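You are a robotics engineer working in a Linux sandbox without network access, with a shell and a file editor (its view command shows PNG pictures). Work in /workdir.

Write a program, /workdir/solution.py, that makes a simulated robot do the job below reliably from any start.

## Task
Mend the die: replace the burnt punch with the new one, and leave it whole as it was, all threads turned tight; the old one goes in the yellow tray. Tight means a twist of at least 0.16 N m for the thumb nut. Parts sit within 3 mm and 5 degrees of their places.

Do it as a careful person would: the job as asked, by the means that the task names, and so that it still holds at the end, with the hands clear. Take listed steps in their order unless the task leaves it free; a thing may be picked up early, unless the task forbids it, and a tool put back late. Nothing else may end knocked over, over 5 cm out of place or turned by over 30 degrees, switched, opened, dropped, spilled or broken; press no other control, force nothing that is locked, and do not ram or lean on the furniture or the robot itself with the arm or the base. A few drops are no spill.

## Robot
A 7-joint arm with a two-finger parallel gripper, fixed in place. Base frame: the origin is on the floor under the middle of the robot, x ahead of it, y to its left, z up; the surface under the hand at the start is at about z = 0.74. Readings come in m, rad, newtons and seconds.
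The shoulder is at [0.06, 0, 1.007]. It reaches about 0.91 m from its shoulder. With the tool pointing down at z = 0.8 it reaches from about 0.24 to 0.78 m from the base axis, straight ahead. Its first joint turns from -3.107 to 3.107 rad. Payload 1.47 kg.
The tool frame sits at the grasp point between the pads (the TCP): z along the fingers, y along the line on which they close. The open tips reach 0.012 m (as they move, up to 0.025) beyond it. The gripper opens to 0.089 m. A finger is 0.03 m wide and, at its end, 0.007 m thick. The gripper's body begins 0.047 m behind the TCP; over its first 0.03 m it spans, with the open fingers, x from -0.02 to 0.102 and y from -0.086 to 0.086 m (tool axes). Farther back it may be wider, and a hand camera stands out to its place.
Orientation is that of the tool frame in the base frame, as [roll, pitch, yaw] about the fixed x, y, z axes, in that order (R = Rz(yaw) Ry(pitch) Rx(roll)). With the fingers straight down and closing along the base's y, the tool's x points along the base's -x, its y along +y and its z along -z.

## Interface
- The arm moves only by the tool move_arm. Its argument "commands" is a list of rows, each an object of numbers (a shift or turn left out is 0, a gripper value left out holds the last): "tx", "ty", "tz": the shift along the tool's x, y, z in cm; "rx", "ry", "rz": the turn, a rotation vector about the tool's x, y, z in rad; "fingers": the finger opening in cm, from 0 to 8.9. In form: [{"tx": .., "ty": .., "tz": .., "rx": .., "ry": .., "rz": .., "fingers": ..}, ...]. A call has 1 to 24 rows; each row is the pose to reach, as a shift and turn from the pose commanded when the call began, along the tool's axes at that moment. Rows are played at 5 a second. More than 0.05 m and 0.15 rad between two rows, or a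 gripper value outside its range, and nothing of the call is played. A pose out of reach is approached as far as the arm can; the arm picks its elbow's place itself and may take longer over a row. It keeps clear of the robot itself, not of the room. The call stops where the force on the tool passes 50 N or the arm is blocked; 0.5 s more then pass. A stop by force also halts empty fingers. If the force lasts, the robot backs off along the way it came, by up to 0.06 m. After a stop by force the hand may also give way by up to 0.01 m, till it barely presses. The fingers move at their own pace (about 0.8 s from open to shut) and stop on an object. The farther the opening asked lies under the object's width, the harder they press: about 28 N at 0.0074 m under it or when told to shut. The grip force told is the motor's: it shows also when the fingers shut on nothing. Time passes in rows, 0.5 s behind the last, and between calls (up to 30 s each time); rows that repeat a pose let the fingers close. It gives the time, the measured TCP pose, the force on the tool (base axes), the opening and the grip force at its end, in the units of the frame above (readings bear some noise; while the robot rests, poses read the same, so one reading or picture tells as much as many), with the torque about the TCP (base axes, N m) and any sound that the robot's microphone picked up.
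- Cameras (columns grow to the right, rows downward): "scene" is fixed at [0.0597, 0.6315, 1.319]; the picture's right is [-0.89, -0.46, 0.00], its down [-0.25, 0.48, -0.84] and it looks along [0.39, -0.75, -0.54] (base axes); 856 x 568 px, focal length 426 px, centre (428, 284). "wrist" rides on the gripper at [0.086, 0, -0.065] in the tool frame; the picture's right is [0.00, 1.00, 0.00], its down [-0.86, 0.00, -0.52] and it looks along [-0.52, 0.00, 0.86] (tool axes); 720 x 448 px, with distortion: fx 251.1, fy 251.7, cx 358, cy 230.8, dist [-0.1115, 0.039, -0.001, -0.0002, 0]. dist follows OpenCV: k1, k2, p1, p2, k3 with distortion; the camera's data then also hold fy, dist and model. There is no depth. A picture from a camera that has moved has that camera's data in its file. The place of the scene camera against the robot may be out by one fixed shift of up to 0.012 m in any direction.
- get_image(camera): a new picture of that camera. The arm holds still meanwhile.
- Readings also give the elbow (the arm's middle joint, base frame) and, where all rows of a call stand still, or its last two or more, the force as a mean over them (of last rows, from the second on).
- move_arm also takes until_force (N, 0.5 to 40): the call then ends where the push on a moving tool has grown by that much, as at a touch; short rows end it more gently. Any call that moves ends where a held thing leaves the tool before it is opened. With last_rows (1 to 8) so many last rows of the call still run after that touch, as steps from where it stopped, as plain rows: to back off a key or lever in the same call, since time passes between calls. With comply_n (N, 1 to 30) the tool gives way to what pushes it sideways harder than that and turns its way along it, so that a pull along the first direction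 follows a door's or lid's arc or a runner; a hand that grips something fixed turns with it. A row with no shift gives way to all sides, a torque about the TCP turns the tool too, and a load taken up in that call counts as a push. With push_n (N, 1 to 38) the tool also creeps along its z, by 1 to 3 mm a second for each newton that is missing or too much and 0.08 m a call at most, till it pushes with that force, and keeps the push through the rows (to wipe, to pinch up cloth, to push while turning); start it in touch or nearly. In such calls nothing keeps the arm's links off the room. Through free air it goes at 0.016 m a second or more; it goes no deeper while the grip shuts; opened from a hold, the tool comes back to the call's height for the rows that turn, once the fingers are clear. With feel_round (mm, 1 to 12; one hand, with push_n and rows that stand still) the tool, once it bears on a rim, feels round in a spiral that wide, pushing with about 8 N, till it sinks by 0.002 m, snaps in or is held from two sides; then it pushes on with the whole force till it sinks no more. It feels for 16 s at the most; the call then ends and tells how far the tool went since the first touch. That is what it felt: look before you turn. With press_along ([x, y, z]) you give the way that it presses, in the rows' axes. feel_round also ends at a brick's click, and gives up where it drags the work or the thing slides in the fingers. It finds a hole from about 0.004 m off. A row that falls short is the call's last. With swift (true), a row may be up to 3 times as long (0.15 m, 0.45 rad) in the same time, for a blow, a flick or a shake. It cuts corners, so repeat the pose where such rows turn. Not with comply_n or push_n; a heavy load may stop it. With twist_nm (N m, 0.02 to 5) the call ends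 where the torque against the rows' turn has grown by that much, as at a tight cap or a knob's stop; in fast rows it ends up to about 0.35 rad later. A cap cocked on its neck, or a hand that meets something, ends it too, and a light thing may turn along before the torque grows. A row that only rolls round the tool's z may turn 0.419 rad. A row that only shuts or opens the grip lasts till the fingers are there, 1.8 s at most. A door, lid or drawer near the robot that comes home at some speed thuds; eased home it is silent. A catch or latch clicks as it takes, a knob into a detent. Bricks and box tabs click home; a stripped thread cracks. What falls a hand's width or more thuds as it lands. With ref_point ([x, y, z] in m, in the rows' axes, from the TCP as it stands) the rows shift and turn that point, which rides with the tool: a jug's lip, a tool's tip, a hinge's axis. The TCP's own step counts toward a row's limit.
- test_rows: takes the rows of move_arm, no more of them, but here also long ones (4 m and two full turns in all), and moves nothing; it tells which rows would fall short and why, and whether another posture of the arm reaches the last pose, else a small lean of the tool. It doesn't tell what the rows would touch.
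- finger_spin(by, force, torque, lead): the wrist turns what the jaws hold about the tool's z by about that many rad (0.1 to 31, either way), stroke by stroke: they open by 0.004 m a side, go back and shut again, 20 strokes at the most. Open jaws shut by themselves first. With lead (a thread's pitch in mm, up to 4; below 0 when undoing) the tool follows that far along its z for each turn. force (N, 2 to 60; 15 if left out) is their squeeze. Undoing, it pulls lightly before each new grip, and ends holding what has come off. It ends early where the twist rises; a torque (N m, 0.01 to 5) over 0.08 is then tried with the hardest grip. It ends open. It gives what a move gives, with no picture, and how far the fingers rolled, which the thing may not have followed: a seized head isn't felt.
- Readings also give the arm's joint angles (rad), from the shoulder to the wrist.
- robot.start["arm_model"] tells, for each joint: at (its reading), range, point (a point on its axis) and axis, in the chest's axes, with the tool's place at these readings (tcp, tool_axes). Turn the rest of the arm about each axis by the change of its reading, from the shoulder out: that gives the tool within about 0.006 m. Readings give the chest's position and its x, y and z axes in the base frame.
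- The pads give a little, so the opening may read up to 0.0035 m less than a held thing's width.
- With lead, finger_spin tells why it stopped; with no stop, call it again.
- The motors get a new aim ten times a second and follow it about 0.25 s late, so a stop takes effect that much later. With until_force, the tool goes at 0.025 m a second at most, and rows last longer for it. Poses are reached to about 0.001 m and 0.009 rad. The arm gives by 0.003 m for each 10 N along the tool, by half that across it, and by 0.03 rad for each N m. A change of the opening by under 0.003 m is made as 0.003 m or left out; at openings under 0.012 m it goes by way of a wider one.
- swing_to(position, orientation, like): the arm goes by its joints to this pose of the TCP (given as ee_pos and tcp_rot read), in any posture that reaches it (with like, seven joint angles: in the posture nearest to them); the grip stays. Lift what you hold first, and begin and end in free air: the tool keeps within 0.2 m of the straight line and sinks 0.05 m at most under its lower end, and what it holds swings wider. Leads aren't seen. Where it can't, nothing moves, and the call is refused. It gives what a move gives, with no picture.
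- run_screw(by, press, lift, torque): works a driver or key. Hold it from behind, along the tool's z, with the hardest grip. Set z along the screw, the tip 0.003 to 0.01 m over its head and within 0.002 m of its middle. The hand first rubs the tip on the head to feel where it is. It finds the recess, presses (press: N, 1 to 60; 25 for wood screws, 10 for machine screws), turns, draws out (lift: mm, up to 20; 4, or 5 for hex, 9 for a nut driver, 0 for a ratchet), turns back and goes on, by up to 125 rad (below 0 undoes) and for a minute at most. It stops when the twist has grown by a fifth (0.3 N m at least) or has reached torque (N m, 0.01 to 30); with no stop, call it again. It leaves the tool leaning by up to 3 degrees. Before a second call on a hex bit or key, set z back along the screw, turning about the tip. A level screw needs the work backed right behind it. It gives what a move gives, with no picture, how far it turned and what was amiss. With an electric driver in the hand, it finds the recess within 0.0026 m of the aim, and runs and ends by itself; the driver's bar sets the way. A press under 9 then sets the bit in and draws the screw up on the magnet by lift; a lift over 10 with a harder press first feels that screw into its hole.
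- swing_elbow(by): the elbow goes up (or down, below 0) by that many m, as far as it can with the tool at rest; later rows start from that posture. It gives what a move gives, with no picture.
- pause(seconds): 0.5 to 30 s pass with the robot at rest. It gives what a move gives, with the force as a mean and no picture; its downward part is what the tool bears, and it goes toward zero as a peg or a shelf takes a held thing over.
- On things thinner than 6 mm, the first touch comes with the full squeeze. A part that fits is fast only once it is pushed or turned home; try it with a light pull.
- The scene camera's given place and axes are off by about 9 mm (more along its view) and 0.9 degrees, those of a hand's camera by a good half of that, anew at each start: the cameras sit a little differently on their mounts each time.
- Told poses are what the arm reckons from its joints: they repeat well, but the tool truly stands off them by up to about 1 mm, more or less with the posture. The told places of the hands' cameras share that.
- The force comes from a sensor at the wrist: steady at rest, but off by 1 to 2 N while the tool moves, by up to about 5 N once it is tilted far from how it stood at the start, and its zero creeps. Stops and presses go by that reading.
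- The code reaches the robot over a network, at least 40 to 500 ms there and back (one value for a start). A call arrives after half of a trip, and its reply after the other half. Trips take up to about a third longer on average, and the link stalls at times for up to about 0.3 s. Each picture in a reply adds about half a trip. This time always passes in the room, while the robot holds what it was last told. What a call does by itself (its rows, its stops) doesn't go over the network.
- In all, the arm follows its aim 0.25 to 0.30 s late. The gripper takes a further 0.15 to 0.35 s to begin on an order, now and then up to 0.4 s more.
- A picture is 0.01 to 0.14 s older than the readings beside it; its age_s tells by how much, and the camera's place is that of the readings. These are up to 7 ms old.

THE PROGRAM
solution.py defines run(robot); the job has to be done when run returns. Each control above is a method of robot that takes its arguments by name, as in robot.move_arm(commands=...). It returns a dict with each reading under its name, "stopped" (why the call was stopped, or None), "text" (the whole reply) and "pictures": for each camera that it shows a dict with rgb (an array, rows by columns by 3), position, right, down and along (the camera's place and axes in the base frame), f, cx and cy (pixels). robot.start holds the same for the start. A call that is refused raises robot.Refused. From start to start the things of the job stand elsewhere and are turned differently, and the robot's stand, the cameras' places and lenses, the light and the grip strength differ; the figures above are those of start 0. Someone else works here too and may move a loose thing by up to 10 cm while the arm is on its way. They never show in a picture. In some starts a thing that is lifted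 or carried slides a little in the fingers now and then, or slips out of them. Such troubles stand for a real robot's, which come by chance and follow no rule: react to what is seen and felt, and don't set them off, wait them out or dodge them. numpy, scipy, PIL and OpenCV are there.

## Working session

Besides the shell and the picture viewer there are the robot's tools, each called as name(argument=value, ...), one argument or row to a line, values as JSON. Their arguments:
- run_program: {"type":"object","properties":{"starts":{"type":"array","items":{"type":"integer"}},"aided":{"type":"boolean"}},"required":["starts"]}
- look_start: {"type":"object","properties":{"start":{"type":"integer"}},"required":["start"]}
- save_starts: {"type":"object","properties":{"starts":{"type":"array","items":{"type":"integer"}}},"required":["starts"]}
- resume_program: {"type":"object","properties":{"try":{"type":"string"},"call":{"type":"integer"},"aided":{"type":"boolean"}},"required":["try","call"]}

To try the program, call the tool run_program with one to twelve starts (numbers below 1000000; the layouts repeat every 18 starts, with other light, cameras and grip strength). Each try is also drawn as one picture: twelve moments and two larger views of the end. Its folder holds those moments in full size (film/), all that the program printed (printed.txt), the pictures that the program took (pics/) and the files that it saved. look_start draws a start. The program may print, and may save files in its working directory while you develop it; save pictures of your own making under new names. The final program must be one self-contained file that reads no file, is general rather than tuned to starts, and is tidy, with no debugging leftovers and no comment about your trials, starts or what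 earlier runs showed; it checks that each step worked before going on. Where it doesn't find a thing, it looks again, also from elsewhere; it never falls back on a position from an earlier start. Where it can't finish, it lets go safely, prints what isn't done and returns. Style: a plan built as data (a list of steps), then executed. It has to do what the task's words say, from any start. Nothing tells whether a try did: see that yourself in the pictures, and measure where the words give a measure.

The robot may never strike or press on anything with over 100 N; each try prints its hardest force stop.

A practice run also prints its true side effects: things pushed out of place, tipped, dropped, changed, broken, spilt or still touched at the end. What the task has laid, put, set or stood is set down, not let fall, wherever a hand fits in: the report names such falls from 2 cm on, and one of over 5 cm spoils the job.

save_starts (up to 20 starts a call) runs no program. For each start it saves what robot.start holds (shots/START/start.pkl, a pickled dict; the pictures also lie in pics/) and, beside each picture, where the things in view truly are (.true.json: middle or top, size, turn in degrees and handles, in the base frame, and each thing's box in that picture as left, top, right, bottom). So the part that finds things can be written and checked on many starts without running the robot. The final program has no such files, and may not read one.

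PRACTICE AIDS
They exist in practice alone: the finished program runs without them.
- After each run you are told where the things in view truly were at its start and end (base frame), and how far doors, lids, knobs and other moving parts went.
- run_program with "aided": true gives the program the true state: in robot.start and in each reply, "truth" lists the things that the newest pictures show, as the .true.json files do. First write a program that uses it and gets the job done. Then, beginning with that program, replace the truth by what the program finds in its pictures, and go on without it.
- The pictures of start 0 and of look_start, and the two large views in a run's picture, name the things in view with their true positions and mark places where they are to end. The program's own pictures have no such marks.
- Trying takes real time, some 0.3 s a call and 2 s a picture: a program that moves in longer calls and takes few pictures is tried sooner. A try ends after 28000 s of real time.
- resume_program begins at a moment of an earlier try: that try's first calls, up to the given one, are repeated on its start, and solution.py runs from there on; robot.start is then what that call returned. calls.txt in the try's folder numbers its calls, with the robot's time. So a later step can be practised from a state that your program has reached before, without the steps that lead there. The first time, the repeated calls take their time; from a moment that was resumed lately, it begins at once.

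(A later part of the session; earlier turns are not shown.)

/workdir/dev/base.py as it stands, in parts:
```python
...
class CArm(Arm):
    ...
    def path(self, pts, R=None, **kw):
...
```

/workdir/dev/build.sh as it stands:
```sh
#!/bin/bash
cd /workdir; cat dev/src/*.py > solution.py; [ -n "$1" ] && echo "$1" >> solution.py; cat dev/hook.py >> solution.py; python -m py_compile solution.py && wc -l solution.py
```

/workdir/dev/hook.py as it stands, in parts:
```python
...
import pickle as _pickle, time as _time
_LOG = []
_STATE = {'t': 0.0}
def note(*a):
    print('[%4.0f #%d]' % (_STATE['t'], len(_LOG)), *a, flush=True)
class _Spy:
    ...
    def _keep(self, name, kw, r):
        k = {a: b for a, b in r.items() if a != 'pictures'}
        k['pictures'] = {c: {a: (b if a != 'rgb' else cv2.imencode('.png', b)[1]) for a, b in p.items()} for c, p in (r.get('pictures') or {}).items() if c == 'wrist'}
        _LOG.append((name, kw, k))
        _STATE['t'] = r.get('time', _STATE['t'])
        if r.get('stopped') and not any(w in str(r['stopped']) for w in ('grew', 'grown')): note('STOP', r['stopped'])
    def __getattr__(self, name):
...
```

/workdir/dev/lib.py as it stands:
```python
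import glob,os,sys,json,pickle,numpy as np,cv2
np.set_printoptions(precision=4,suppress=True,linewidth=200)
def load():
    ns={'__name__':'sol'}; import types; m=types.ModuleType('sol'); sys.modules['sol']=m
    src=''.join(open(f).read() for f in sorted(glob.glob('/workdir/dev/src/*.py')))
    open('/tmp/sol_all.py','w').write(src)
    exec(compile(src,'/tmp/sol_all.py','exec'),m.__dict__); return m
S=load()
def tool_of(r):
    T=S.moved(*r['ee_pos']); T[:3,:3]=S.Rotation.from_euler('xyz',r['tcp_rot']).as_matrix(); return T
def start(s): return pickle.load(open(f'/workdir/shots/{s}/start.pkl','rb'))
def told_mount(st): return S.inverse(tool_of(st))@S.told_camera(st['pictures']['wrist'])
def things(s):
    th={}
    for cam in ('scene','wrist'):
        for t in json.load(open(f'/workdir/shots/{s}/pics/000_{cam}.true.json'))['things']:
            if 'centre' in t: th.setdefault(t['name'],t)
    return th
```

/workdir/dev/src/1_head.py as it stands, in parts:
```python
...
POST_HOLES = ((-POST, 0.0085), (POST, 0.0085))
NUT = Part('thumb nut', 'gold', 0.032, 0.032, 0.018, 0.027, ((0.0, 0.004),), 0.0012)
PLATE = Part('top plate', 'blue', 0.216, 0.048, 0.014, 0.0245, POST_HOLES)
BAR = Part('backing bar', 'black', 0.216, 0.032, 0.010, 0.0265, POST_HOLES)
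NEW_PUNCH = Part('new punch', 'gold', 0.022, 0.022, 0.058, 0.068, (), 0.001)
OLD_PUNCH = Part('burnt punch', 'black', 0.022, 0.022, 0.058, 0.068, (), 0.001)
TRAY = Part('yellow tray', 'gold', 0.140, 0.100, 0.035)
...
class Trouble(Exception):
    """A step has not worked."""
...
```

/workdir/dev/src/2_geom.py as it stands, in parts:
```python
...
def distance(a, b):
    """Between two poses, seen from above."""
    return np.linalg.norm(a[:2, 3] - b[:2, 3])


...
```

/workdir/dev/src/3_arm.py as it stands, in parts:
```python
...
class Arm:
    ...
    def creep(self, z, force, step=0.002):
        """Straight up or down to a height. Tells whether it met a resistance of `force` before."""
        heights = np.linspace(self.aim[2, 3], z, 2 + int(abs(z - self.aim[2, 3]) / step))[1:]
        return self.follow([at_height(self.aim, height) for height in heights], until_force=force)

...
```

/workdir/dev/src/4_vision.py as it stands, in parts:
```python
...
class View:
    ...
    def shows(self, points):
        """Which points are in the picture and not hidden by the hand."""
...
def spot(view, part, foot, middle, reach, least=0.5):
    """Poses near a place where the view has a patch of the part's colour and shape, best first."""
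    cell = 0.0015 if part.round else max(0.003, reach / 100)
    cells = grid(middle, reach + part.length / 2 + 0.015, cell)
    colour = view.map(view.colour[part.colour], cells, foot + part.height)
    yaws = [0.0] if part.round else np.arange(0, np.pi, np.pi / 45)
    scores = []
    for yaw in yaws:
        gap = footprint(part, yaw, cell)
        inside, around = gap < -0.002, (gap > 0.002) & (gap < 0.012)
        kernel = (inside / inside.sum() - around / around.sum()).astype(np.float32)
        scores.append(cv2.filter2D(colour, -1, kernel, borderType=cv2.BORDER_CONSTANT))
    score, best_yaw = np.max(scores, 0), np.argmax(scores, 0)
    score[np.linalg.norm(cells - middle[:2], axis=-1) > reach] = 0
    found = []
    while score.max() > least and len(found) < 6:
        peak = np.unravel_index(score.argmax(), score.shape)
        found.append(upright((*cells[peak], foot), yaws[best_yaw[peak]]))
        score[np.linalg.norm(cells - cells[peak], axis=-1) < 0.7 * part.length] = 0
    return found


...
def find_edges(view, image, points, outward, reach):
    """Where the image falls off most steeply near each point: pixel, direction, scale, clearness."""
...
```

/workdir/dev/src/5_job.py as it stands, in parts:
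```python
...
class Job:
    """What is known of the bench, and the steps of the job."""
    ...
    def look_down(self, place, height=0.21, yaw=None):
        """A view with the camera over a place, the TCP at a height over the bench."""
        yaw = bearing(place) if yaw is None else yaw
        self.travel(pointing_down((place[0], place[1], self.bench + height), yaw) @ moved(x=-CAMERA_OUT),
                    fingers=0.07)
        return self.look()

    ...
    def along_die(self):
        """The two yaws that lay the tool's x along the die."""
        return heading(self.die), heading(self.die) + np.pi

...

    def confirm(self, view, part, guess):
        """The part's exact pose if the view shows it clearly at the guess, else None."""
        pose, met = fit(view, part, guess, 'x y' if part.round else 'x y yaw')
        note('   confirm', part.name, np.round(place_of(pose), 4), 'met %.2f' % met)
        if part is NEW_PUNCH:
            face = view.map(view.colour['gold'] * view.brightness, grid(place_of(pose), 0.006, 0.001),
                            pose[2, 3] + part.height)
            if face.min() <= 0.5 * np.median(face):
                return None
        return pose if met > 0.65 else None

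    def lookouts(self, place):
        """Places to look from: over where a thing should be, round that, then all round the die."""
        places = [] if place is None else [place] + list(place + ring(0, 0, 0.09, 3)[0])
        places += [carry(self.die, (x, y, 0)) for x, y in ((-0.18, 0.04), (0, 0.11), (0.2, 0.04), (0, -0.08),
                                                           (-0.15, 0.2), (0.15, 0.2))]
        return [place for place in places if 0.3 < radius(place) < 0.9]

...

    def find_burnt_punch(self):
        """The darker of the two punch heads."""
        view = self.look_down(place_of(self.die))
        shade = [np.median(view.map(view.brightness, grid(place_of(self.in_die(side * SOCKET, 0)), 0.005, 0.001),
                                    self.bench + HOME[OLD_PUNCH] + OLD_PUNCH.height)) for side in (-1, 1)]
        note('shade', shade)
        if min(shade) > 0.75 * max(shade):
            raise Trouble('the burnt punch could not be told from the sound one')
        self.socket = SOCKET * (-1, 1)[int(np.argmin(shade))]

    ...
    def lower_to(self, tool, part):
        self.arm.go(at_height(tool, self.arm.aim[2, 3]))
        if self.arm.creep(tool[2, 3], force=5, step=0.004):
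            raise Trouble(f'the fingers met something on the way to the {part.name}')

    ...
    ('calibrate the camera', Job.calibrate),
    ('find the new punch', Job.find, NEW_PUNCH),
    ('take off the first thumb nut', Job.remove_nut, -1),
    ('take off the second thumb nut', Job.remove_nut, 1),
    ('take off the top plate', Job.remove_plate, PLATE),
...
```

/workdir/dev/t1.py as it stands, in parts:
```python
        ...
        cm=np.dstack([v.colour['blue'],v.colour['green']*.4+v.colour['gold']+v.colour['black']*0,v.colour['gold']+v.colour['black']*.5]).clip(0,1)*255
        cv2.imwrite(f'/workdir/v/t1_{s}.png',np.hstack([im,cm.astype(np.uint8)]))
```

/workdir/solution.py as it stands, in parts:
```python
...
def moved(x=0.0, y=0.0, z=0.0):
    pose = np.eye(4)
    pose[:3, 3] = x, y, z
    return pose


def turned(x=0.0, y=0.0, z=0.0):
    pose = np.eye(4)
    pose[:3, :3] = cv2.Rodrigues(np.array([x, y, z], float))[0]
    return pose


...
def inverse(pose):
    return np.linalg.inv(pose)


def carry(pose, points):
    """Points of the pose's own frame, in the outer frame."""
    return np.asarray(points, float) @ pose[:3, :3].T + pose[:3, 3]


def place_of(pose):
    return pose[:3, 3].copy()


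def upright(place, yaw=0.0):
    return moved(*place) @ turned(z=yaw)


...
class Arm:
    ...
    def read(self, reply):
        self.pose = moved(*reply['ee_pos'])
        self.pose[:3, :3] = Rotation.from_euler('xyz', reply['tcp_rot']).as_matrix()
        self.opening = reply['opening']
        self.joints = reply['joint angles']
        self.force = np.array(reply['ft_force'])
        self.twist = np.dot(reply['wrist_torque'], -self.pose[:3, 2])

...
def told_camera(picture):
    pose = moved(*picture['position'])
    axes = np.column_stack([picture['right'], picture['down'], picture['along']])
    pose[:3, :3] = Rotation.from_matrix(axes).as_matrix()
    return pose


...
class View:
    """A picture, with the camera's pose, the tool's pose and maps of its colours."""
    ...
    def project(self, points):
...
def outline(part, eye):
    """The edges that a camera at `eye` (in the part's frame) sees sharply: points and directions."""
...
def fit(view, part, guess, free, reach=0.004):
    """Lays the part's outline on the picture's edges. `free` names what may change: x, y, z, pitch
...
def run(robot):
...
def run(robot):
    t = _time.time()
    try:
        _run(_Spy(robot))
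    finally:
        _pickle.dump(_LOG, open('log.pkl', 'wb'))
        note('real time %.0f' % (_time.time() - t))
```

run_program(
  starts=[0,5,15],
  aided=true,
)

```text
start 0: the program ran to its end; ended at 72 s after 45 calls; force stops 0; side effects: none; picture: runs/015_start0/film.png
truly, at the start (base frame, m): flange pilot middle [0.601, -0.262, 0.775], turned -135.0 degrees; punch plate middle [0.601, -0.262, 0.832], turned -135.0 degrees; black backing bar middle [0.601, -0.262, 0.862], turned -135.0 degrees; blue top plate middle [0.601, -0.262, 0.874], turned -135.0 degrees; silver punch middle [0.634, -0.229, 0.828], turned -135.0 degrees; new punch middle [0.488, -0.432, 0.769], turned 18.0 degrees; die anvil middle [0.634, -0.229, 0.771], turned -135.0 degrees; die spring middle [0.663, -0.2, 0.797], turned -135.0 degrees; die anvil middle [0.568, -0.294, 0.771], turned -135.0 degrees; die spring middle [0.539, -0.324, 0.797], turned -135.0 degrees; thumb nut middle [0.663, -0.2, 0.891], turned -135.0 degrees; thumb nut middle [0.539, -0.324, 0.891], turned -135.0 degrees; burnt punch middle [0.568, -0.294, 0.828], turned -135.0 degrees; tape measure middle [0.304, -0.276, 0.773], turned -136.0 degrees; green solenoid valve middle [0.258, -0.506, 0.765], turned -133.0 degrees; blue solenoid valve middle [0.208, -0.555, 0.765], turned -138.0 degrees
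truly, at the end (base frame, m): flange pilot middle [0.601, -0.262, 0.775], turned -135.0 degrees; punch plate middle [0.601, -0.262, 0.832], turned -135.0 degrees; black backing bar middle [0.601, -0.262, 0.862], turned -135.0 degrees; blue top plate middle [0.601, -0.262, 0.874], turned -135.0 degrees; silver punch middle [0.634, -0.229, 0.828], turned -135.0 degrees; new punch middle [0.488, -0.432, 0.769], turned 18.0 degrees; die anvil middle [0.634, -0.229, 0.771], turned -135.0 degrees; die spring middle [0.663, -0.2, 0.797], turned -135.0 degrees; die anvil middle [0.568, -0.294, 0.771], turned -135.0 degrees; die spring middle [0.539, -0.324, 0.797], turned -135.0 degrees; thumb nut middle [0.539, -0.324, 0.891], turned -135.0 degrees; burnt punch middle [0.568, -0.294, 0.828], turned -135.0 degrees; tape measure middle [0.304, -0.276, 0.773], turned -136.0 degrees
[   0 #1] == find the die
[  11 #5] == feel its height
[  18 #8] STOP stopped in row 10: the force on the tool changed by as much as was asked; the commanded pose now lies on the row's line, as far along as the tool got
[  18 #8] == calibrate the camera
[  41 #23] calib [ 4.9 -2.1 -0.9  6.9 -9.9  3.2 -2.4 -3.9 -2.5 -5.1] res [-0.1 -0.3 -0.1  0.   0.3  0.4 -0.1 -0.1 -0.1 -0.3  0.2  0.3 -0.1  0.2
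  0.   0.1  0.  -0.1  0.   0. ] n 10 [[0.5385, -0.3243, 0.9], [0.6629, -0.2, 0.9]] gap 0.17584528367949995
[  41 #23] == find the new punch
[  49 #27]    confirm new punch [ 0.3224 -0.5642  0.74  ] met 0.29
[  56 #33]    confirm new punch [ 0.759  -0.2229  0.74  ] met 0.40
[  60 #37]    confirm new punch [ 0.4883 -0.4321  0.74  ] met 0.58
[  63 #39]    confirm new punch [ 0.7584 -0.2289  0.74  ] met 0.35
[  66 #41]    confirm new punch [ 0.4885 -0.4321  0.74  ] met 0.54
the new punch was not found; not done: find the new punch, tray, park
[  72 #46] real time 105

start 5: the program ran to its end; ended at 91 s after 52 calls; force stops 0; side effects: none; picture: runs/015_start5/film.png
truly, at the start (base frame, m): flange pilot middle [0.601, -0.403, 0.775], turned -135.0 degrees; punch plate middle [0.601, -0.403, 0.832], turned -135.0 degrees; black backing bar middle [0.601, -0.403, 0.862], turned -135.0 degrees; blue top plate middle [0.601, -0.403, 0.874], turned -135.0 degrees; silver punch middle [0.633, -0.371, 0.828], turned -135.0 degrees; new punch middle [0.546, -0.592, 0.769], turned 6.0 degrees; die anvil middle [0.633, -0.371, 0.771], turned -135.0 degrees; die spring middle [0.663, -0.341, 0.797], turned -135.0 degrees; die anvil middle [0.568, -0.436, 0.771], turned -135.0 degrees; die spring middle [0.539, -0.465, 0.797], turned -135.0 degrees; thumb nut middle [0.663, -0.341, 0.891], turned -135.0 degrees; thumb nut middle [0.539, -0.465, 0.891], turned -135.0 degrees; burnt punch middle [0.568, -0.436, 0.828], turned -135.0 degrees; yellow tray top [0.726, -0.206, 0.744], turned -128.0 degrees; tape measure middle [0.304, -0.417, 0.773], turned -136.0 degrees; green solenoid valve middle [0.258, -0.647, 0.765], turned -133.0 degrees
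truly, at the end (base frame, m): flange pilot middle [0.601, -0.403, 0.775], turned -135.0 degrees; punch plate middle [0.601, -0.403, 0.832], turned -135.0 degrees; black backing bar middle [0.601, -0.403, 0.862], turned -135.0 degrees; blue top plate middle [0.601, -0.403, 0.874], turned -135.0 degrees; silver punch middle [0.633, -0.371, 0.828], turned -135.0 degrees; new punch middle [0.546, -0.592, 0.769], turned 6.0 degrees; die anvil middle [0.633, -0.371, 0.771], turned -135.0 degrees; die spring middle [0.663, -0.341, 0.797], turned -135.0 degrees; die anvil middle [0.568, -0.436, 0.771], turned -135.0 degrees; die spring middle [0.539, -0.465, 0.797], turned -135.0 degrees; thumb nut middle [0.663, -0.341, 0.891], turned -135.0 degrees; thumb nut middle [0.539, -0.465, 0.891], turned -135.0 degrees; burnt punch middle [0.568, -0.436, 0.828], turned -135.0 degrees; yellow tray top [0.726, -0.206, 0.744], turned -128.0 degrees; tape measure middle [0.304, -0.417, 0.773], turned -136.0 degrees; yellow tray middle [0.726, -0.206, 0.757], turned -128.0 degrees
[   0 #1] == find the die
[  11 #5] == feel its height
[  20 #8] STOP stopped in row 10: the force on the tool changed by as much as was asked; the commanded pose now lies on the row's line, as far along as the tool got
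[  20 #8] == calibrate the camera
[  46 #23] calib [-2.1 -2.3  4.7 -2.   1.8  1.   1.7  1.1  1.5  2.9] res [ 0.  -0.2 -0.1 -0.   0.1  0.2 -0.   0.1 -0.1 -0.2  0.2  0.  -0.1  0.1
  0.   0.2 -0.1 -0.1  0.1 -0. ] n 10 [[0.539, -0.4653, 0.9016], [0.6635, -0.3411, 0.9016]] gap 0.1758314892201598
[  46 #23] == find the new punch
[  56 #29]    confirm new punch [ 0.6547 -0.2315  0.7416] met 0.40
[  60 #33]    confirm new punch [ 0.7207 -0.2771  0.7416] met 0.40
[  63 #35]    confirm new punch [ 0.7317 -0.1357  0.7416] met 0.40
[  65 #37]    confirm new punch [ 0.7924 -0.1827  0.7416] met 0.40
[  71 #41]    confirm new punch [ 0.5463 -0.5924  0.7416] met 0.62
[  74 #43]    confirm new punch [ 0.7188 -0.2816  0.7416] met 0.38
[  78 #45]    confirm new punch [ 0.5464 -0.5922  0.7416] met 0.75
[  78 #45] == tray
[  87 #51]    confirm yellow tray [ 0.7262 -0.2064  0.7416] met 0.96
[  87 #51] == park
[  90 #53] park thumb nut [0.17 0.16 0.  ] room 0.047
The die is mended.
[  90 #53] real time 124

start 15: the program ran to its end; ended at 66 s after 36 calls; force stops 0; side effects: none; picture: runs/015_start15/film.png
truly, at the start (base frame, m): flange pilot middle [0.636, -0.368, 0.775], turned -135.0 degrees; punch plate middle [0.636, -0.368, 0.832], turned -135.0 degrees; black backing bar middle [0.636, -0.368, 0.862], turned -135.0 degrees; blue top plate middle [0.636, -0.368, 0.874], turned -135.0 degrees; silver punch middle [0.669, -0.335, 0.828], turned -135.0 degrees; new punch middle [0.423, -0.492, 0.769], turned 71.0 degrees; die anvil middle [0.669, -0.335, 0.771], turned -135.0 degrees; die spring middle [0.699, -0.306, 0.797], turned -135.0 degrees; die anvil middle [0.604, -0.4, 0.771], turned -135.0 degrees; die spring middle [0.574, -0.43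, 0.797], turned -135.0 degrees; thumb nut middle [0.699, -0.306, 0.891], turned -135.0 degrees; thumb nut middle [0.574, -0.43, 0.891], turned -135.0 degrees; burnt punch middle [0.604, -0.4, 0.828], turned -135.0 degrees; yellow tray top [0.745, -0.148, 0.744], turned -159.0 degrees; tape measure middle [0.339, -0.382, 0.773], turned -136.0 degrees
truly, at the end (base frame, m): flange pilot middle [0.636, -0.368, 0.775], turned -135.0 degrees; punch plate middle [0.636, -0.368, 0.832], turned -135.0 degrees; black backing bar middle [0.636, -0.368, 0.862], turned -135.0 degrees; blue top plate middle [0.636, -0.368, 0.874], turned -135.0 degrees; silver punch middle [0.669, -0.335, 0.828], turned -135.0 degrees; new punch middle [0.423, -0.492, 0.769], turned 71.0 degrees; die anvil middle [0.669, -0.335, 0.771], turned -135.0 degrees; die spring middle [0.699, -0.306, 0.797], turned -135.0 degrees; die anvil middle [0.604, -0.4, 0.771], turned -135.0 degrees; die spring middle [0.574, -0.43, 0.797], turned -135.0 degrees; thumb nut middle [0.699, -0.306, 0.891], turned -135.0 degrees; thumb nut middle [0.574, -0.43, 0.891], turned -135.0 degrees; burnt punch middle [0.604, -0.4, 0.828], turned -135.0 degrees; tape measure middle [0.339, -0.382, 0.773], turned -136.0 degrees; yellow tray middle [0.745, -0.148, 0.757], turned -159.0 degrees; leaflet middle [0.7, -0.562, 0.873], turned -141.0 degrees
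[   0 #1] == find the die
[  12 #5] == feel its height
[  20 #8] STOP stopped in row 11: the force on the tool changed by as much as was asked; the commanded pose now lies on the row's line, as far along as the tool got
[  20 #8] == calibrate the camera
[  45 #23] calib [ 2.7  1.4 -5.2 -9.3 -0.   9.3 -0.  -1.1 -0.2 -4.1] res [-0.1 -0.1 -0.3  0.1  0.1  0.6  0.1 -0.1  0.  -0.4 -0.1  0.1 -0.1 -0.
 -0.2  0.4  0.3  0.2  0.3 -0.3] n 10 [[0.5741, -0.43, 0.9003], [0.6985, -0.3057, 0.9003]] gap 0.17588536066649704
[  45 #23] == find the new punch
[  52 #27]    confirm new punch [ 0.423  -0.492   0.7403] met 0.69
[  52 #27] == tray
[  63 #35]    confirm yellow tray [ 0.7448 -0.1484  0.7403] met 0.96
[  63 #35] == park
[  66 #37] park thumb nut [0.17 0.21 0.  ] room 0.048
The die is mended.
[  66 #37] real time 93
```

```bash
cd /workdir; wc -l dev/src/*.py; ls -la --time-style=full-iso runs/015_start*/printed.txt runs/015_start*/solution.py | cut -c30-
cat >> dev/lib.py <<'E'
import re
class Run:
    def __init__(s,name):
        s.dir=glob.glob(f'/workdir/runs/{name}*')[0] if not os.path.isdir(f'/workdir/runs/{name}') else f'/workdir/runs/{name}'
        s.log=pickle.load(open(s.dir+'/log.pkl','rb')); s.txt=open(s.dir+'/printed.txt').read()
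        st=s.log[0][2]; s.told=S.inverse(tool_of(st))@S.told_camera(st['pictures']['wrist']) if st['pictures'] else None
        m=re.search(r'calib \[([^\]]*)\]',s.txt); s.mount=s.told
        if m:
            x=np.array(m.group(1).split(),float)/1000; s.mount=s.told@S.moved(*x[:3])@S.turned(*x[3:6])
            s.nuts=np.array(eval(re.search(r'(\[\[.*\]\]) gap',s.txt).group(1))); s.bench=s.nuts[0,2]-0.16
        s.pics=[i for i,l in enumerate(s.log) if l[2]['pictures']]
    def reading(s,i):
        while 'opening' not in s.log[i][2]: i-=1
        return s.log[i][2]
    def picture(s,i):
        p=dict(s.log[i][2]['pictures']['wrist']); p['rgb']=cv2.imdecode(p['rgb'],1); return p
    def bgr(s,i): return s.picture(i)['rgb'][:,:,::-1].copy()
    def view(s,i): return S.View(s.picture(i),s.told,s.mount,s.reading(i)['opening'])
    def truth(s,i,name): return [t for t in s.log[i][2].get('truth',[]) if t['name']==name and 'centre' in t]
def overlay(run,i,part,pose,size=50,scale=5):
    v=run.view(i); im=run.bgr(i); c=v.project(S.carry(pose,(0,0,part.height))).astype(int)
    x0,y0=c[0]-size,c[1]-size; im=cv2.copyMakeBorder(im,200,200,200,200,0)[y0+200:y0+200+2*size,x0+200:x0+200+2*size]
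    im=cv2.resize(im,None,fx=scale,fy=scale,interpolation=cv2.INTER_CUBIC)
    pts,_=S.outline(part,S.carry(S.inverse(pose),S.place_of(v.camera)))[:2]
    for p in v.project(S.carry(pose,pts)): cv2.circle(im,tuple(np.rint((p-[x0,y0]+.5)*scale-.5).astype(int)),1,(0,0,255),-1)
    cv2.putText(im,'%s #%d'%(run.dir.split('/')[-1],i),(3,14),0,0.45,(0,255,255)); return im
def sheet(ims,cols,out):
    h=max(i.shape[0] for i in ims); w=max(i.shape[1] for i in ims)
    ims=[cv2.copyMakeBorder(i,0,h-i.shape[0],0,w-i.shape[1],0) for i in ims]
    while len(ims)%cols: ims.append(ims[0]*0)
    cv2.imwrite('/workdir/v/'+out,np.vstack([np.hstack(ims[i:i+cols]) for i in range(0,len(ims),cols)]))
def pics(run,idx,cols=3,scale=0.8,out='p.png'):
    ims=[]
    for i in idx:
        im=cv2.resize(run.bgr(i),None,fx=scale,fy=scale,interpolation=cv2.INTER_AREA); cv2.putText(im,'#%d'%i,(3,16),0,0.6,(0,255,255),2); ims.append(im)
    sheet(ims,cols,out)
E
cat > dev/t2.py <<'E'
from lib import *
ims=[]
for n in ('015_start0','015_start5','015_start15'):
    r=Run(n); print(n,r.pics)
    for i in (6,7,8): print('   ',r.log[i][0],{k:r.log[i][2].get(k) for k in('ee_pos','ft_force','opening','time')})
    p=things(int(n.split('start')[1]))['new punch']['centre']
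    for i in r.pics:
        if i<23: continue
        v=r.view(i)
        if np.linalg.norm(S.place_of(v.camera)[:2]-p[:2])<0.1:
            g=S.upright((p[0],p[1],r.bench)); pose,met=S.fit(v,S.NEW_PUNCH,g,'x y'); p3,m3=S.fit(v,S.NEW_PUNCH,g,'x y z')
            print(i,(S.place_of(pose)-S.place_of(g))*1000,met,(S.place_of(p3)-S.place_of(g))*1000,m3)
            ims.append(overlay(r,i,S.NEW_PUNCH,pose,25,8))
sheet(ims,4,'t2.png')
r=Run('015_start5'); pics(r,r.pics[1:13],out='t2b.png')
E
cd dev; python t2.py
```

```text
   68 dev/src/1_head.py
  116 dev/src/2_geom.py
  105 dev/src/3_arm.py
  188 dev/src/4_vision.py
  515 dev/src/5_job.py
  992 total
8 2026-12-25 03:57:47.868569529 +0000 runs/015_start0/printed.txt
0 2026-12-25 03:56:00.212569529 +0000 runs/015_start0/solution.py
5 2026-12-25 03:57:34.928569529 +0000 runs/015_start15/printed.txt
0 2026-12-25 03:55:58.947831256 +0000 runs/015_start15/solution.py
9 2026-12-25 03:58:05.852569529 +0000 runs/015_start5/printed.txt
0 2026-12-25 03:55:59.481350050 +0000 runs/015_start5/solution.py
015_start0 [0, 3, 10, 12, 14, 16, 18, 20, 22, 24, 26, 28, 30, 32, 34, 36, 38, 40, 42, 44, 45]
    move_arm {'ee_pos': [0.599, -0.2576, 0.9209], 'ft_force': [-0.1, 0.3, 0.2], 'opening': 0.018, 'time': 15.8}
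    move_arm {'ee_pos': [0.5995, -0.2575, 0.906], 'ft_force': [-0.1, 0.0, 0.5], 'opening': 0.018, 'time': 18.4}
    move_arm {'ee_pos': [0.5991, -0.2566, 0.9373], 'ft_force': [0.1, 0.2, -0.1], 'opening': 0.018, 'time': 19.6}
24 [0. 0. 0.] 0.0 [0. 0. 0.] 0.0
36 [ 0.2487 -0.0858  0.    ] 0.5625 [-0.1613 -0.15   11.432 ] 1.0
40 [ 0.4558 -0.0801  0.    ] 0.5416666666666666 [ 0.76    0.2457 12.5071] 1.0
015_start5 [0, 3, 10, 12, 14, 16, 18, 20, 22, 24, 26, 28, 30, 32, 34, 36, 38, 40, 42, 44, 46, 48, 50, 52]
    move_arm {'ee_pos': [0.6015, -0.4056, 0.9205], 'ft_force': [0.0, 0.1, -0.1], 'opening': 0.0177, 'time': 16.9}
    move_arm {'ee_pos': [0.6016, -0.4056, 0.9076], 'ft_force': [-0.3, 0.1, 0.7], 'opening': 0.0173, 'time': 19.8}
    move_arm {'ee_pos': [0.6018, -0.4054, 0.939], 'ft_force': [0.0, 0.0, -0.2], 'opening': 0.0177, 'time': 21.2}
40 [ 0.7055 -0.2065  0.    ] 0.6458333333333334 [ 0.4979 -0.0091  9.2359] 1.0
44 [ 0.3244 -0.221   0.    ] 0.75 [0.5941 0.5554 8.7558] 1.0
015_start15 [0, 3, 10, 12, 14, 16, 18, 20, 22, 24, 26, 28, 30, 32, 34, 36]
    move_arm {'ee_pos': [0.6348, -0.3654, 0.921], 'ft_force': [0.5, -0.4, 0.2], 'opening': 0.0175, 'time': 17.2}
    move_arm {'ee_pos': [0.6345, -0.3657, 0.9063], 'ft_force': [0.0, -0.4, 0.9], 'opening': 0.0175, 'time': 20.1}
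    move_arm {'ee_pos': [0.6343, -0.366, 0.9374], 'ft_force': [0.2, -0.1, -0.3], 'opening': 0.0175, 'time': 21.5}
24 [-0.072  -0.4263  0.    ] 0.7708333333333334 [2.1208 0.6514 9.6423] 1.0
26 [-0.0322 -0.0549  0.    ] 0.6875 [-0.3105 -0.1957  9.0352] 1.0
28 [-0.1049 -0.5858  0.    ] 0.7916666666666666 [2.1213 0.5194 9.5206] 1.0
```

View /workdir/v/t2.png

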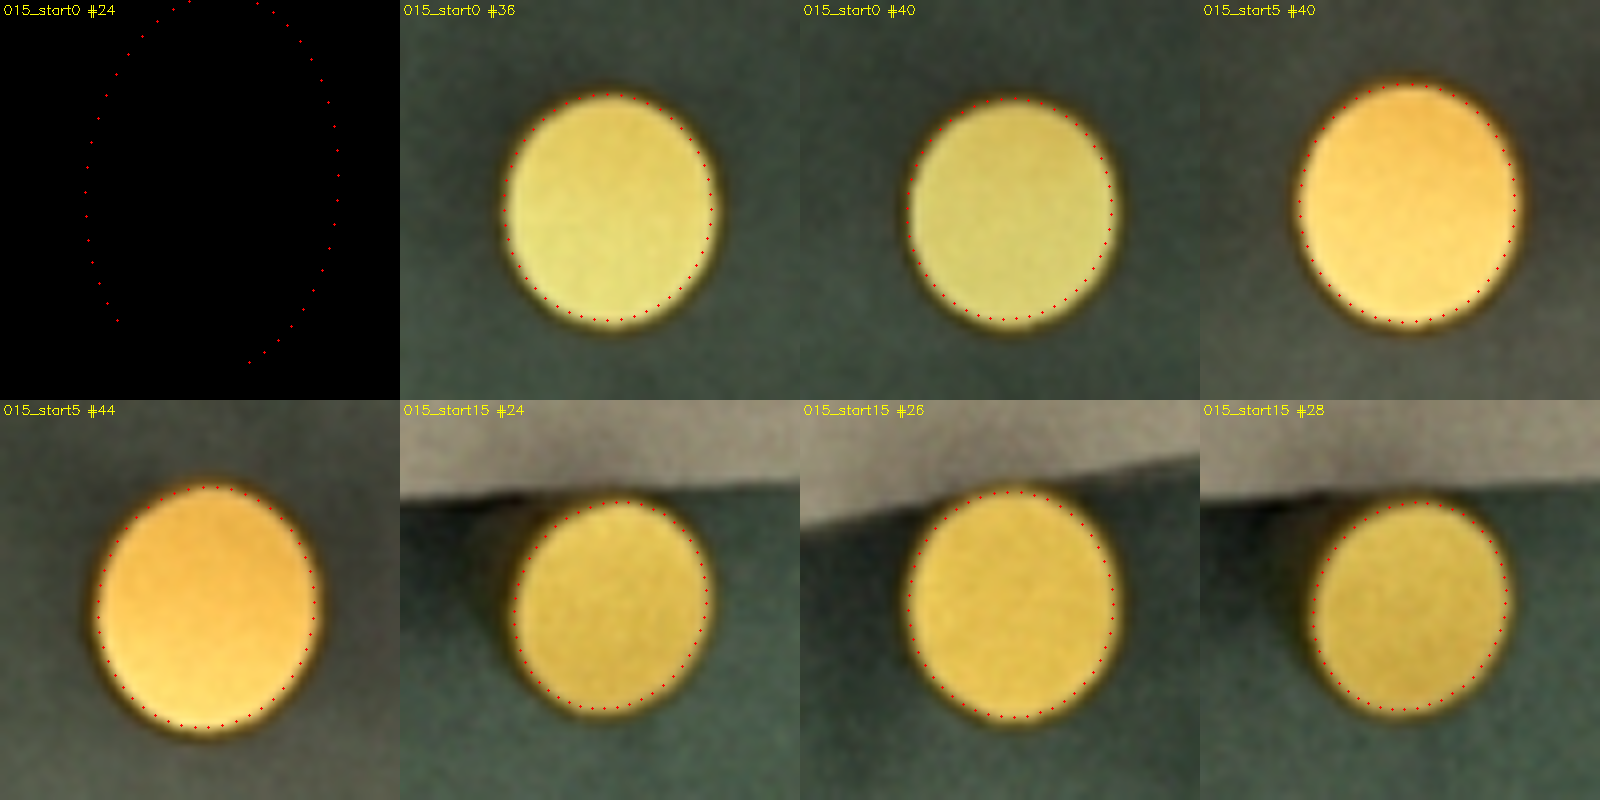

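View /workdir/v/t2b.png

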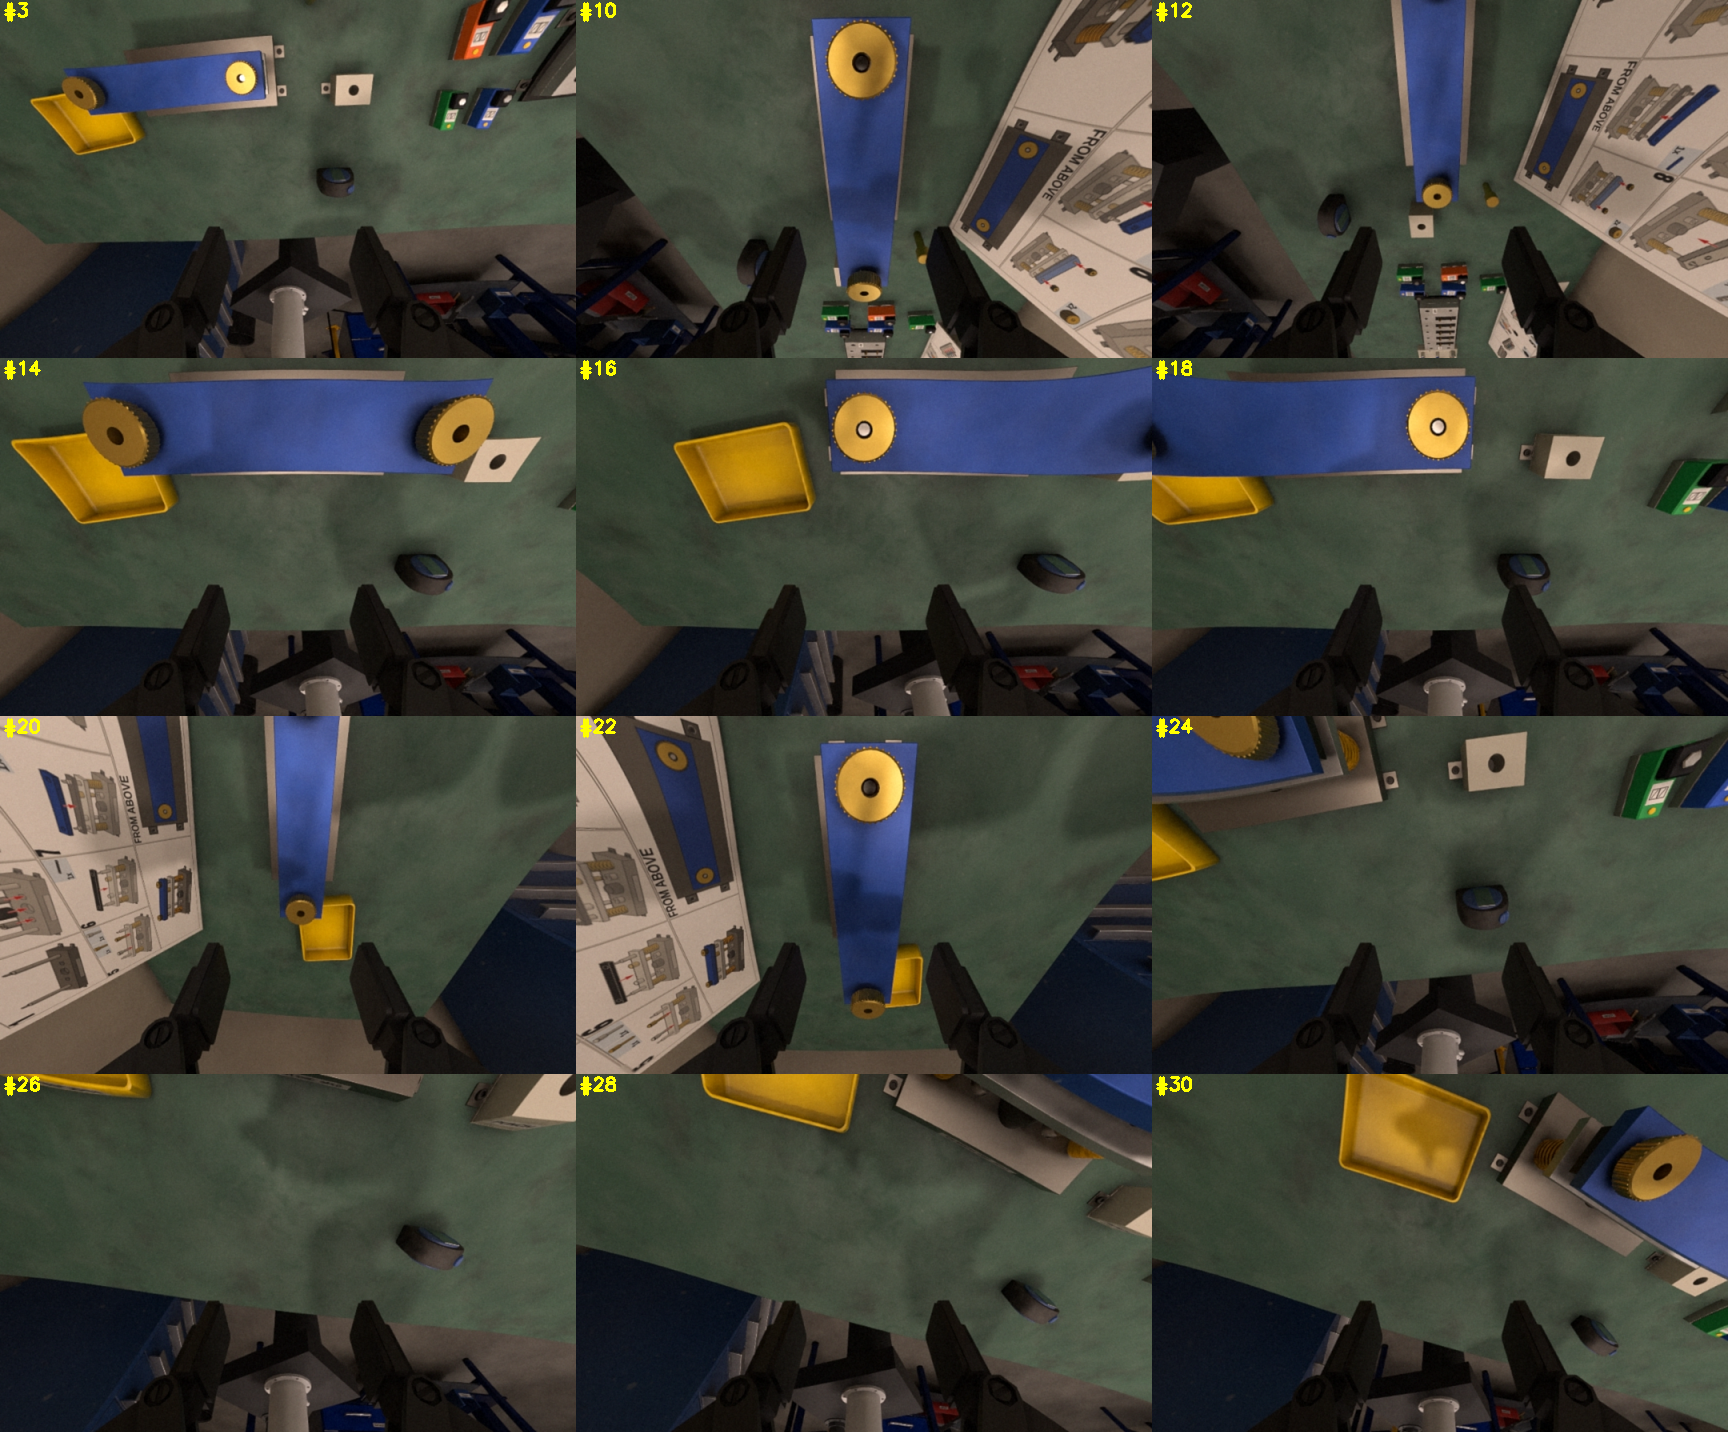

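```bash
cd /workdir/dev; python - <<'E'
s=open('src/1_head.py').read()
s=s.replace("0.068, (), 0.001)","0.068, (), 0.0004)")
open('src/1_head.py','w').write(s)
s=open('src/5_job.py').read()
a=s.index("    def lookouts("); b=s.index("    def find_burnt_punch")
s=s[:a]+'''    def lookouts(self, last):
        """Views (place, height, yaw) to search with: where a thing should be, then all round the die."""
        along, back = self.along_die()
        views = [] if last is None else [(place_of(last), 0.21, None), (place_of(last), 0.33, None)]
        return views + [(carry(self.die, (x, y, 0)), 0.31, yaw) for x, y, yaw in (
            (-0.08, 0.03, along), (0.08, 0.03, back), (0, 0.14, None), (-0.12, -0.08, None), (0.12, -0.08, None))]

    def find(self, part, side=0):
        """Finds a part that stands on the bench. Gives its pose and a view from over it."""
        last = self.lying.get((part, side))
        rejected = []
        for place, height, yaw in self.lookouts(last):
            view = self.look_down(place, height, yaw)
            guesses = spot(view, part, self.bench, place, 0.15 if height < 0.3 else 0.35, 0.45)
            if last is not None:
                guesses.sort(key=lambda guess: distance(guess, last))
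            for guess in guesses:
                x, y, _ = carry(inverse(self.die), place_of(guess))
                if ((abs(x) < 0.11 and abs(y) < 0.04) or any(distance(guess, other) < 0.015 for other in rejected)
                        or self.confirm(view, part, guess, 0.55) is None):
                    continue
                close = view
                if height > 0.3 or np.linalg.norm((place_of(guess) - place)[:2]) > 0.04:
                    close = self.look_down(place_of(guess))
                for guess in spot(close, part, self.bench, place_of(guess), 0.03, 0.45)[:1]:
                    pose = self.confirm(close, part, guess)
                    if pose is not None:
                        self.lying[part, side] = pose
                        return pose, close
                rejected.append(guess)
        raise Trouble(f'the {part.name} was not found')

'''+s[b:]
s=s.replace("def confirm(self, view, part, guess):","def confirm(self, view, part, guess, least=0.7):").replace("return pose if met > 0.65 else None","return pose if met > least else None")
s=s.replace("len(found) < 6","len(found) < 10")
s=s.replace('''        if self.arm.creep(tool[2, 3], force=5, step=0.004):
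''','''        if self.arm.creep(tool[2, 3], force=5, step=0.004) and self.arm.pose[2, 3] > tool[2, 3] + 0.003:
''')
s=s.replace("    ('find the new punch', Job.find, NEW_PUNCH),\n","    ('find the new punch', Job.find, NEW_PUNCH),\n    ('find the tray', Job.find, TRAY),\n")
open('src/5_job.py','w').write(s)
s=open('src/4_vision.py').read()
s=s.replace("len(found) < 6","len(found) < 10")
open('src/4_vision.py','w').write(s)
s=open('hook.py').read()
s=s.replace("('grew', 'grown')","('grew', 'grown', 'as was asked')")
open('hook.py','w').write(s)
E
cat > t3.py <<'E'
from lib import *
import dataclasses
for n in ('015_start0','015_start5','015_start15'):
    r=Run(n)
    for i in r.pics[2:9]:
        v=r.view(i)
        for k in (0,1):
            g=S.upright((*r.nuts[k,:2],r.bench+0.142))
            pts,out=S.outline(S.NUT,S.carry(S.inverse(g),S.place_of(v.camera)))
            P=S.carry(g,pts); sh=v.shows(P)
            if sh.mean()<0.8: continue
            e,nn,sc,cl=S.find_edges(v,v.contrast['gold'],P,out,0.002)
            d=np.sum((e-v.project(P))*nn,1)/sc*1000
            print(n,i,k,'rim %.2f+-%.2f hole %.2f+-%.2f'%(np.median(d[:-32]),d[:-32].std(),np.median(d[-32:]),d[-32:].std()),len(d)-32, 'met %.2f'%S.fit(v,S.NUT,g,'x y')[1])
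E
python t3.py; ./build.sh
```

```text
015_start0 10 0 rim 0.06+-0.32 hole 0.57+-0.38 29 met 0.90
015_start0 10 1 rim 0.44+-0.23 hole -0.01+-0.04 48 met 0.81
015_start0 12 0 rim 0.29+-0.50 hole 0.54+-0.32 33 met 0.88
015_start0 14 0 rim 0.05+-0.62 hole 0.02+-0.15 33 met 0.85
015_start0 14 1 rim 0.10+-0.76 hole -0.06+-0.17 33 met 0.83
015_start0 16 1 rim 0.40+-0.30 hole 0.04+-0.19 48 met 0.85
015_start0 18 0 rim 0.48+-0.30 hole 0.02+-0.08 48 met 0.84
015_start0 20 1 rim 0.04+-0.73 hole 0.26+-0.14 33 met 0.85
015_start0 22 0 rim 0.52+-0.24 hole -0.00+-0.14 48 met 0.74
015_start0 22 1 rim -0.23+-0.70 hole 0.32+-0.12 30 met 0.90
015_start5 10 0 rim 0.15+-0.33 hole 0.44+-0.25 29 met 0.95
015_start5 10 1 rim 0.44+-0.31 hole 0.00+-0.07 48 met 0.79
015_start5 12 0 rim 0.16+-0.42 hole 0.39+-0.19 33 met 0.88
015_start5 14 0 rim -0.11+-0.71 hole 0.03+-0.12 33 met 0.83
015_start5 14 1 rim 0.53+-1.29 hole -0.00+-0.09 33 met 0.66
015_start5 16 1 rim 0.26+-0.26 hole 0.03+-0.17 48 met 0.88
015_start5 18 0 rim 0.30+-0.32 hole 0.04+-0.08 48 met 0.88
015_start5 20 1 rim 0.57+-1.42 hole 0.22+-0.15 33 met 0.71
015_start5 22 0 rim 0.44+-0.23 hole 0.02+-0.18 48 met 0.78
015_start5 22 1 rim -0.47+-0.46 hole 0.33+-0.14 29 met 0.89
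015_start15 10 0 rim 0.17+-0.37 hole 0.71+-0.51 29 met 0.74
015_start15 10 1 rim 0.58+-0.33 hole 0.11+-0.19 48 met 0.80
015_start15 12 0 rim 0.22+-0.50 hole 0.51+-0.12 33 met 0.86
015_start15 14 0 rim 0.03+-0.66 hole 0.05+-0.10 33 met 0.83
015_start15 14 1 rim 0.09+-0.70 hole -0.03+-0.20 33 met 0.83
015_start15 16 1 rim 0.32+-0.22 hole 0.01+-0.05 48 met 0.85
015_start15 18 0 rim 0.36+-0.21 hole 0.05+-0.09 48 met 0.88
015_start15 20 1 rim 0.26+-0.65 hole 0.35+-0.15 33 met 0.85
015_start15 22 0 rim 0.57+-0.32 hole 0.05+-0.13 48 met 0.72
015_start15 22 1 rim -0.05+-0.78 hole 0.45+-0.38 30 met 0.82
1025 solution.py
```

```bash
cd /workdir/dev; sed -i 's/((0.0, 0.004),), 0.0012)/((0.0, 0.004),), 0.0009)/' src/1_head.py
python - <<'E'
s=open('hook.py').read()
s=s.replace("""*a, flush=True)""","""*a, file=_NOTES, flush=True)""").replace("_LOG = []","_LOG = []\n_NOTES = open('notes.txt', 'w')\nnp.set_printoptions(linewidth=250, suppress=True)")
open('hook.py','w').write(s)
s=open('lib.py').read()
s=s.replace("s.txt=open(s.dir+'/printed.txt').read()","s.txt=open(s.dir+('/notes.txt' if os.path.exists(s.dir+'/notes.txt') else '/printed.txt')).read()")
open('lib.py','w').write(s)
E
./build.sh
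```

```text
1027 solution.py
```

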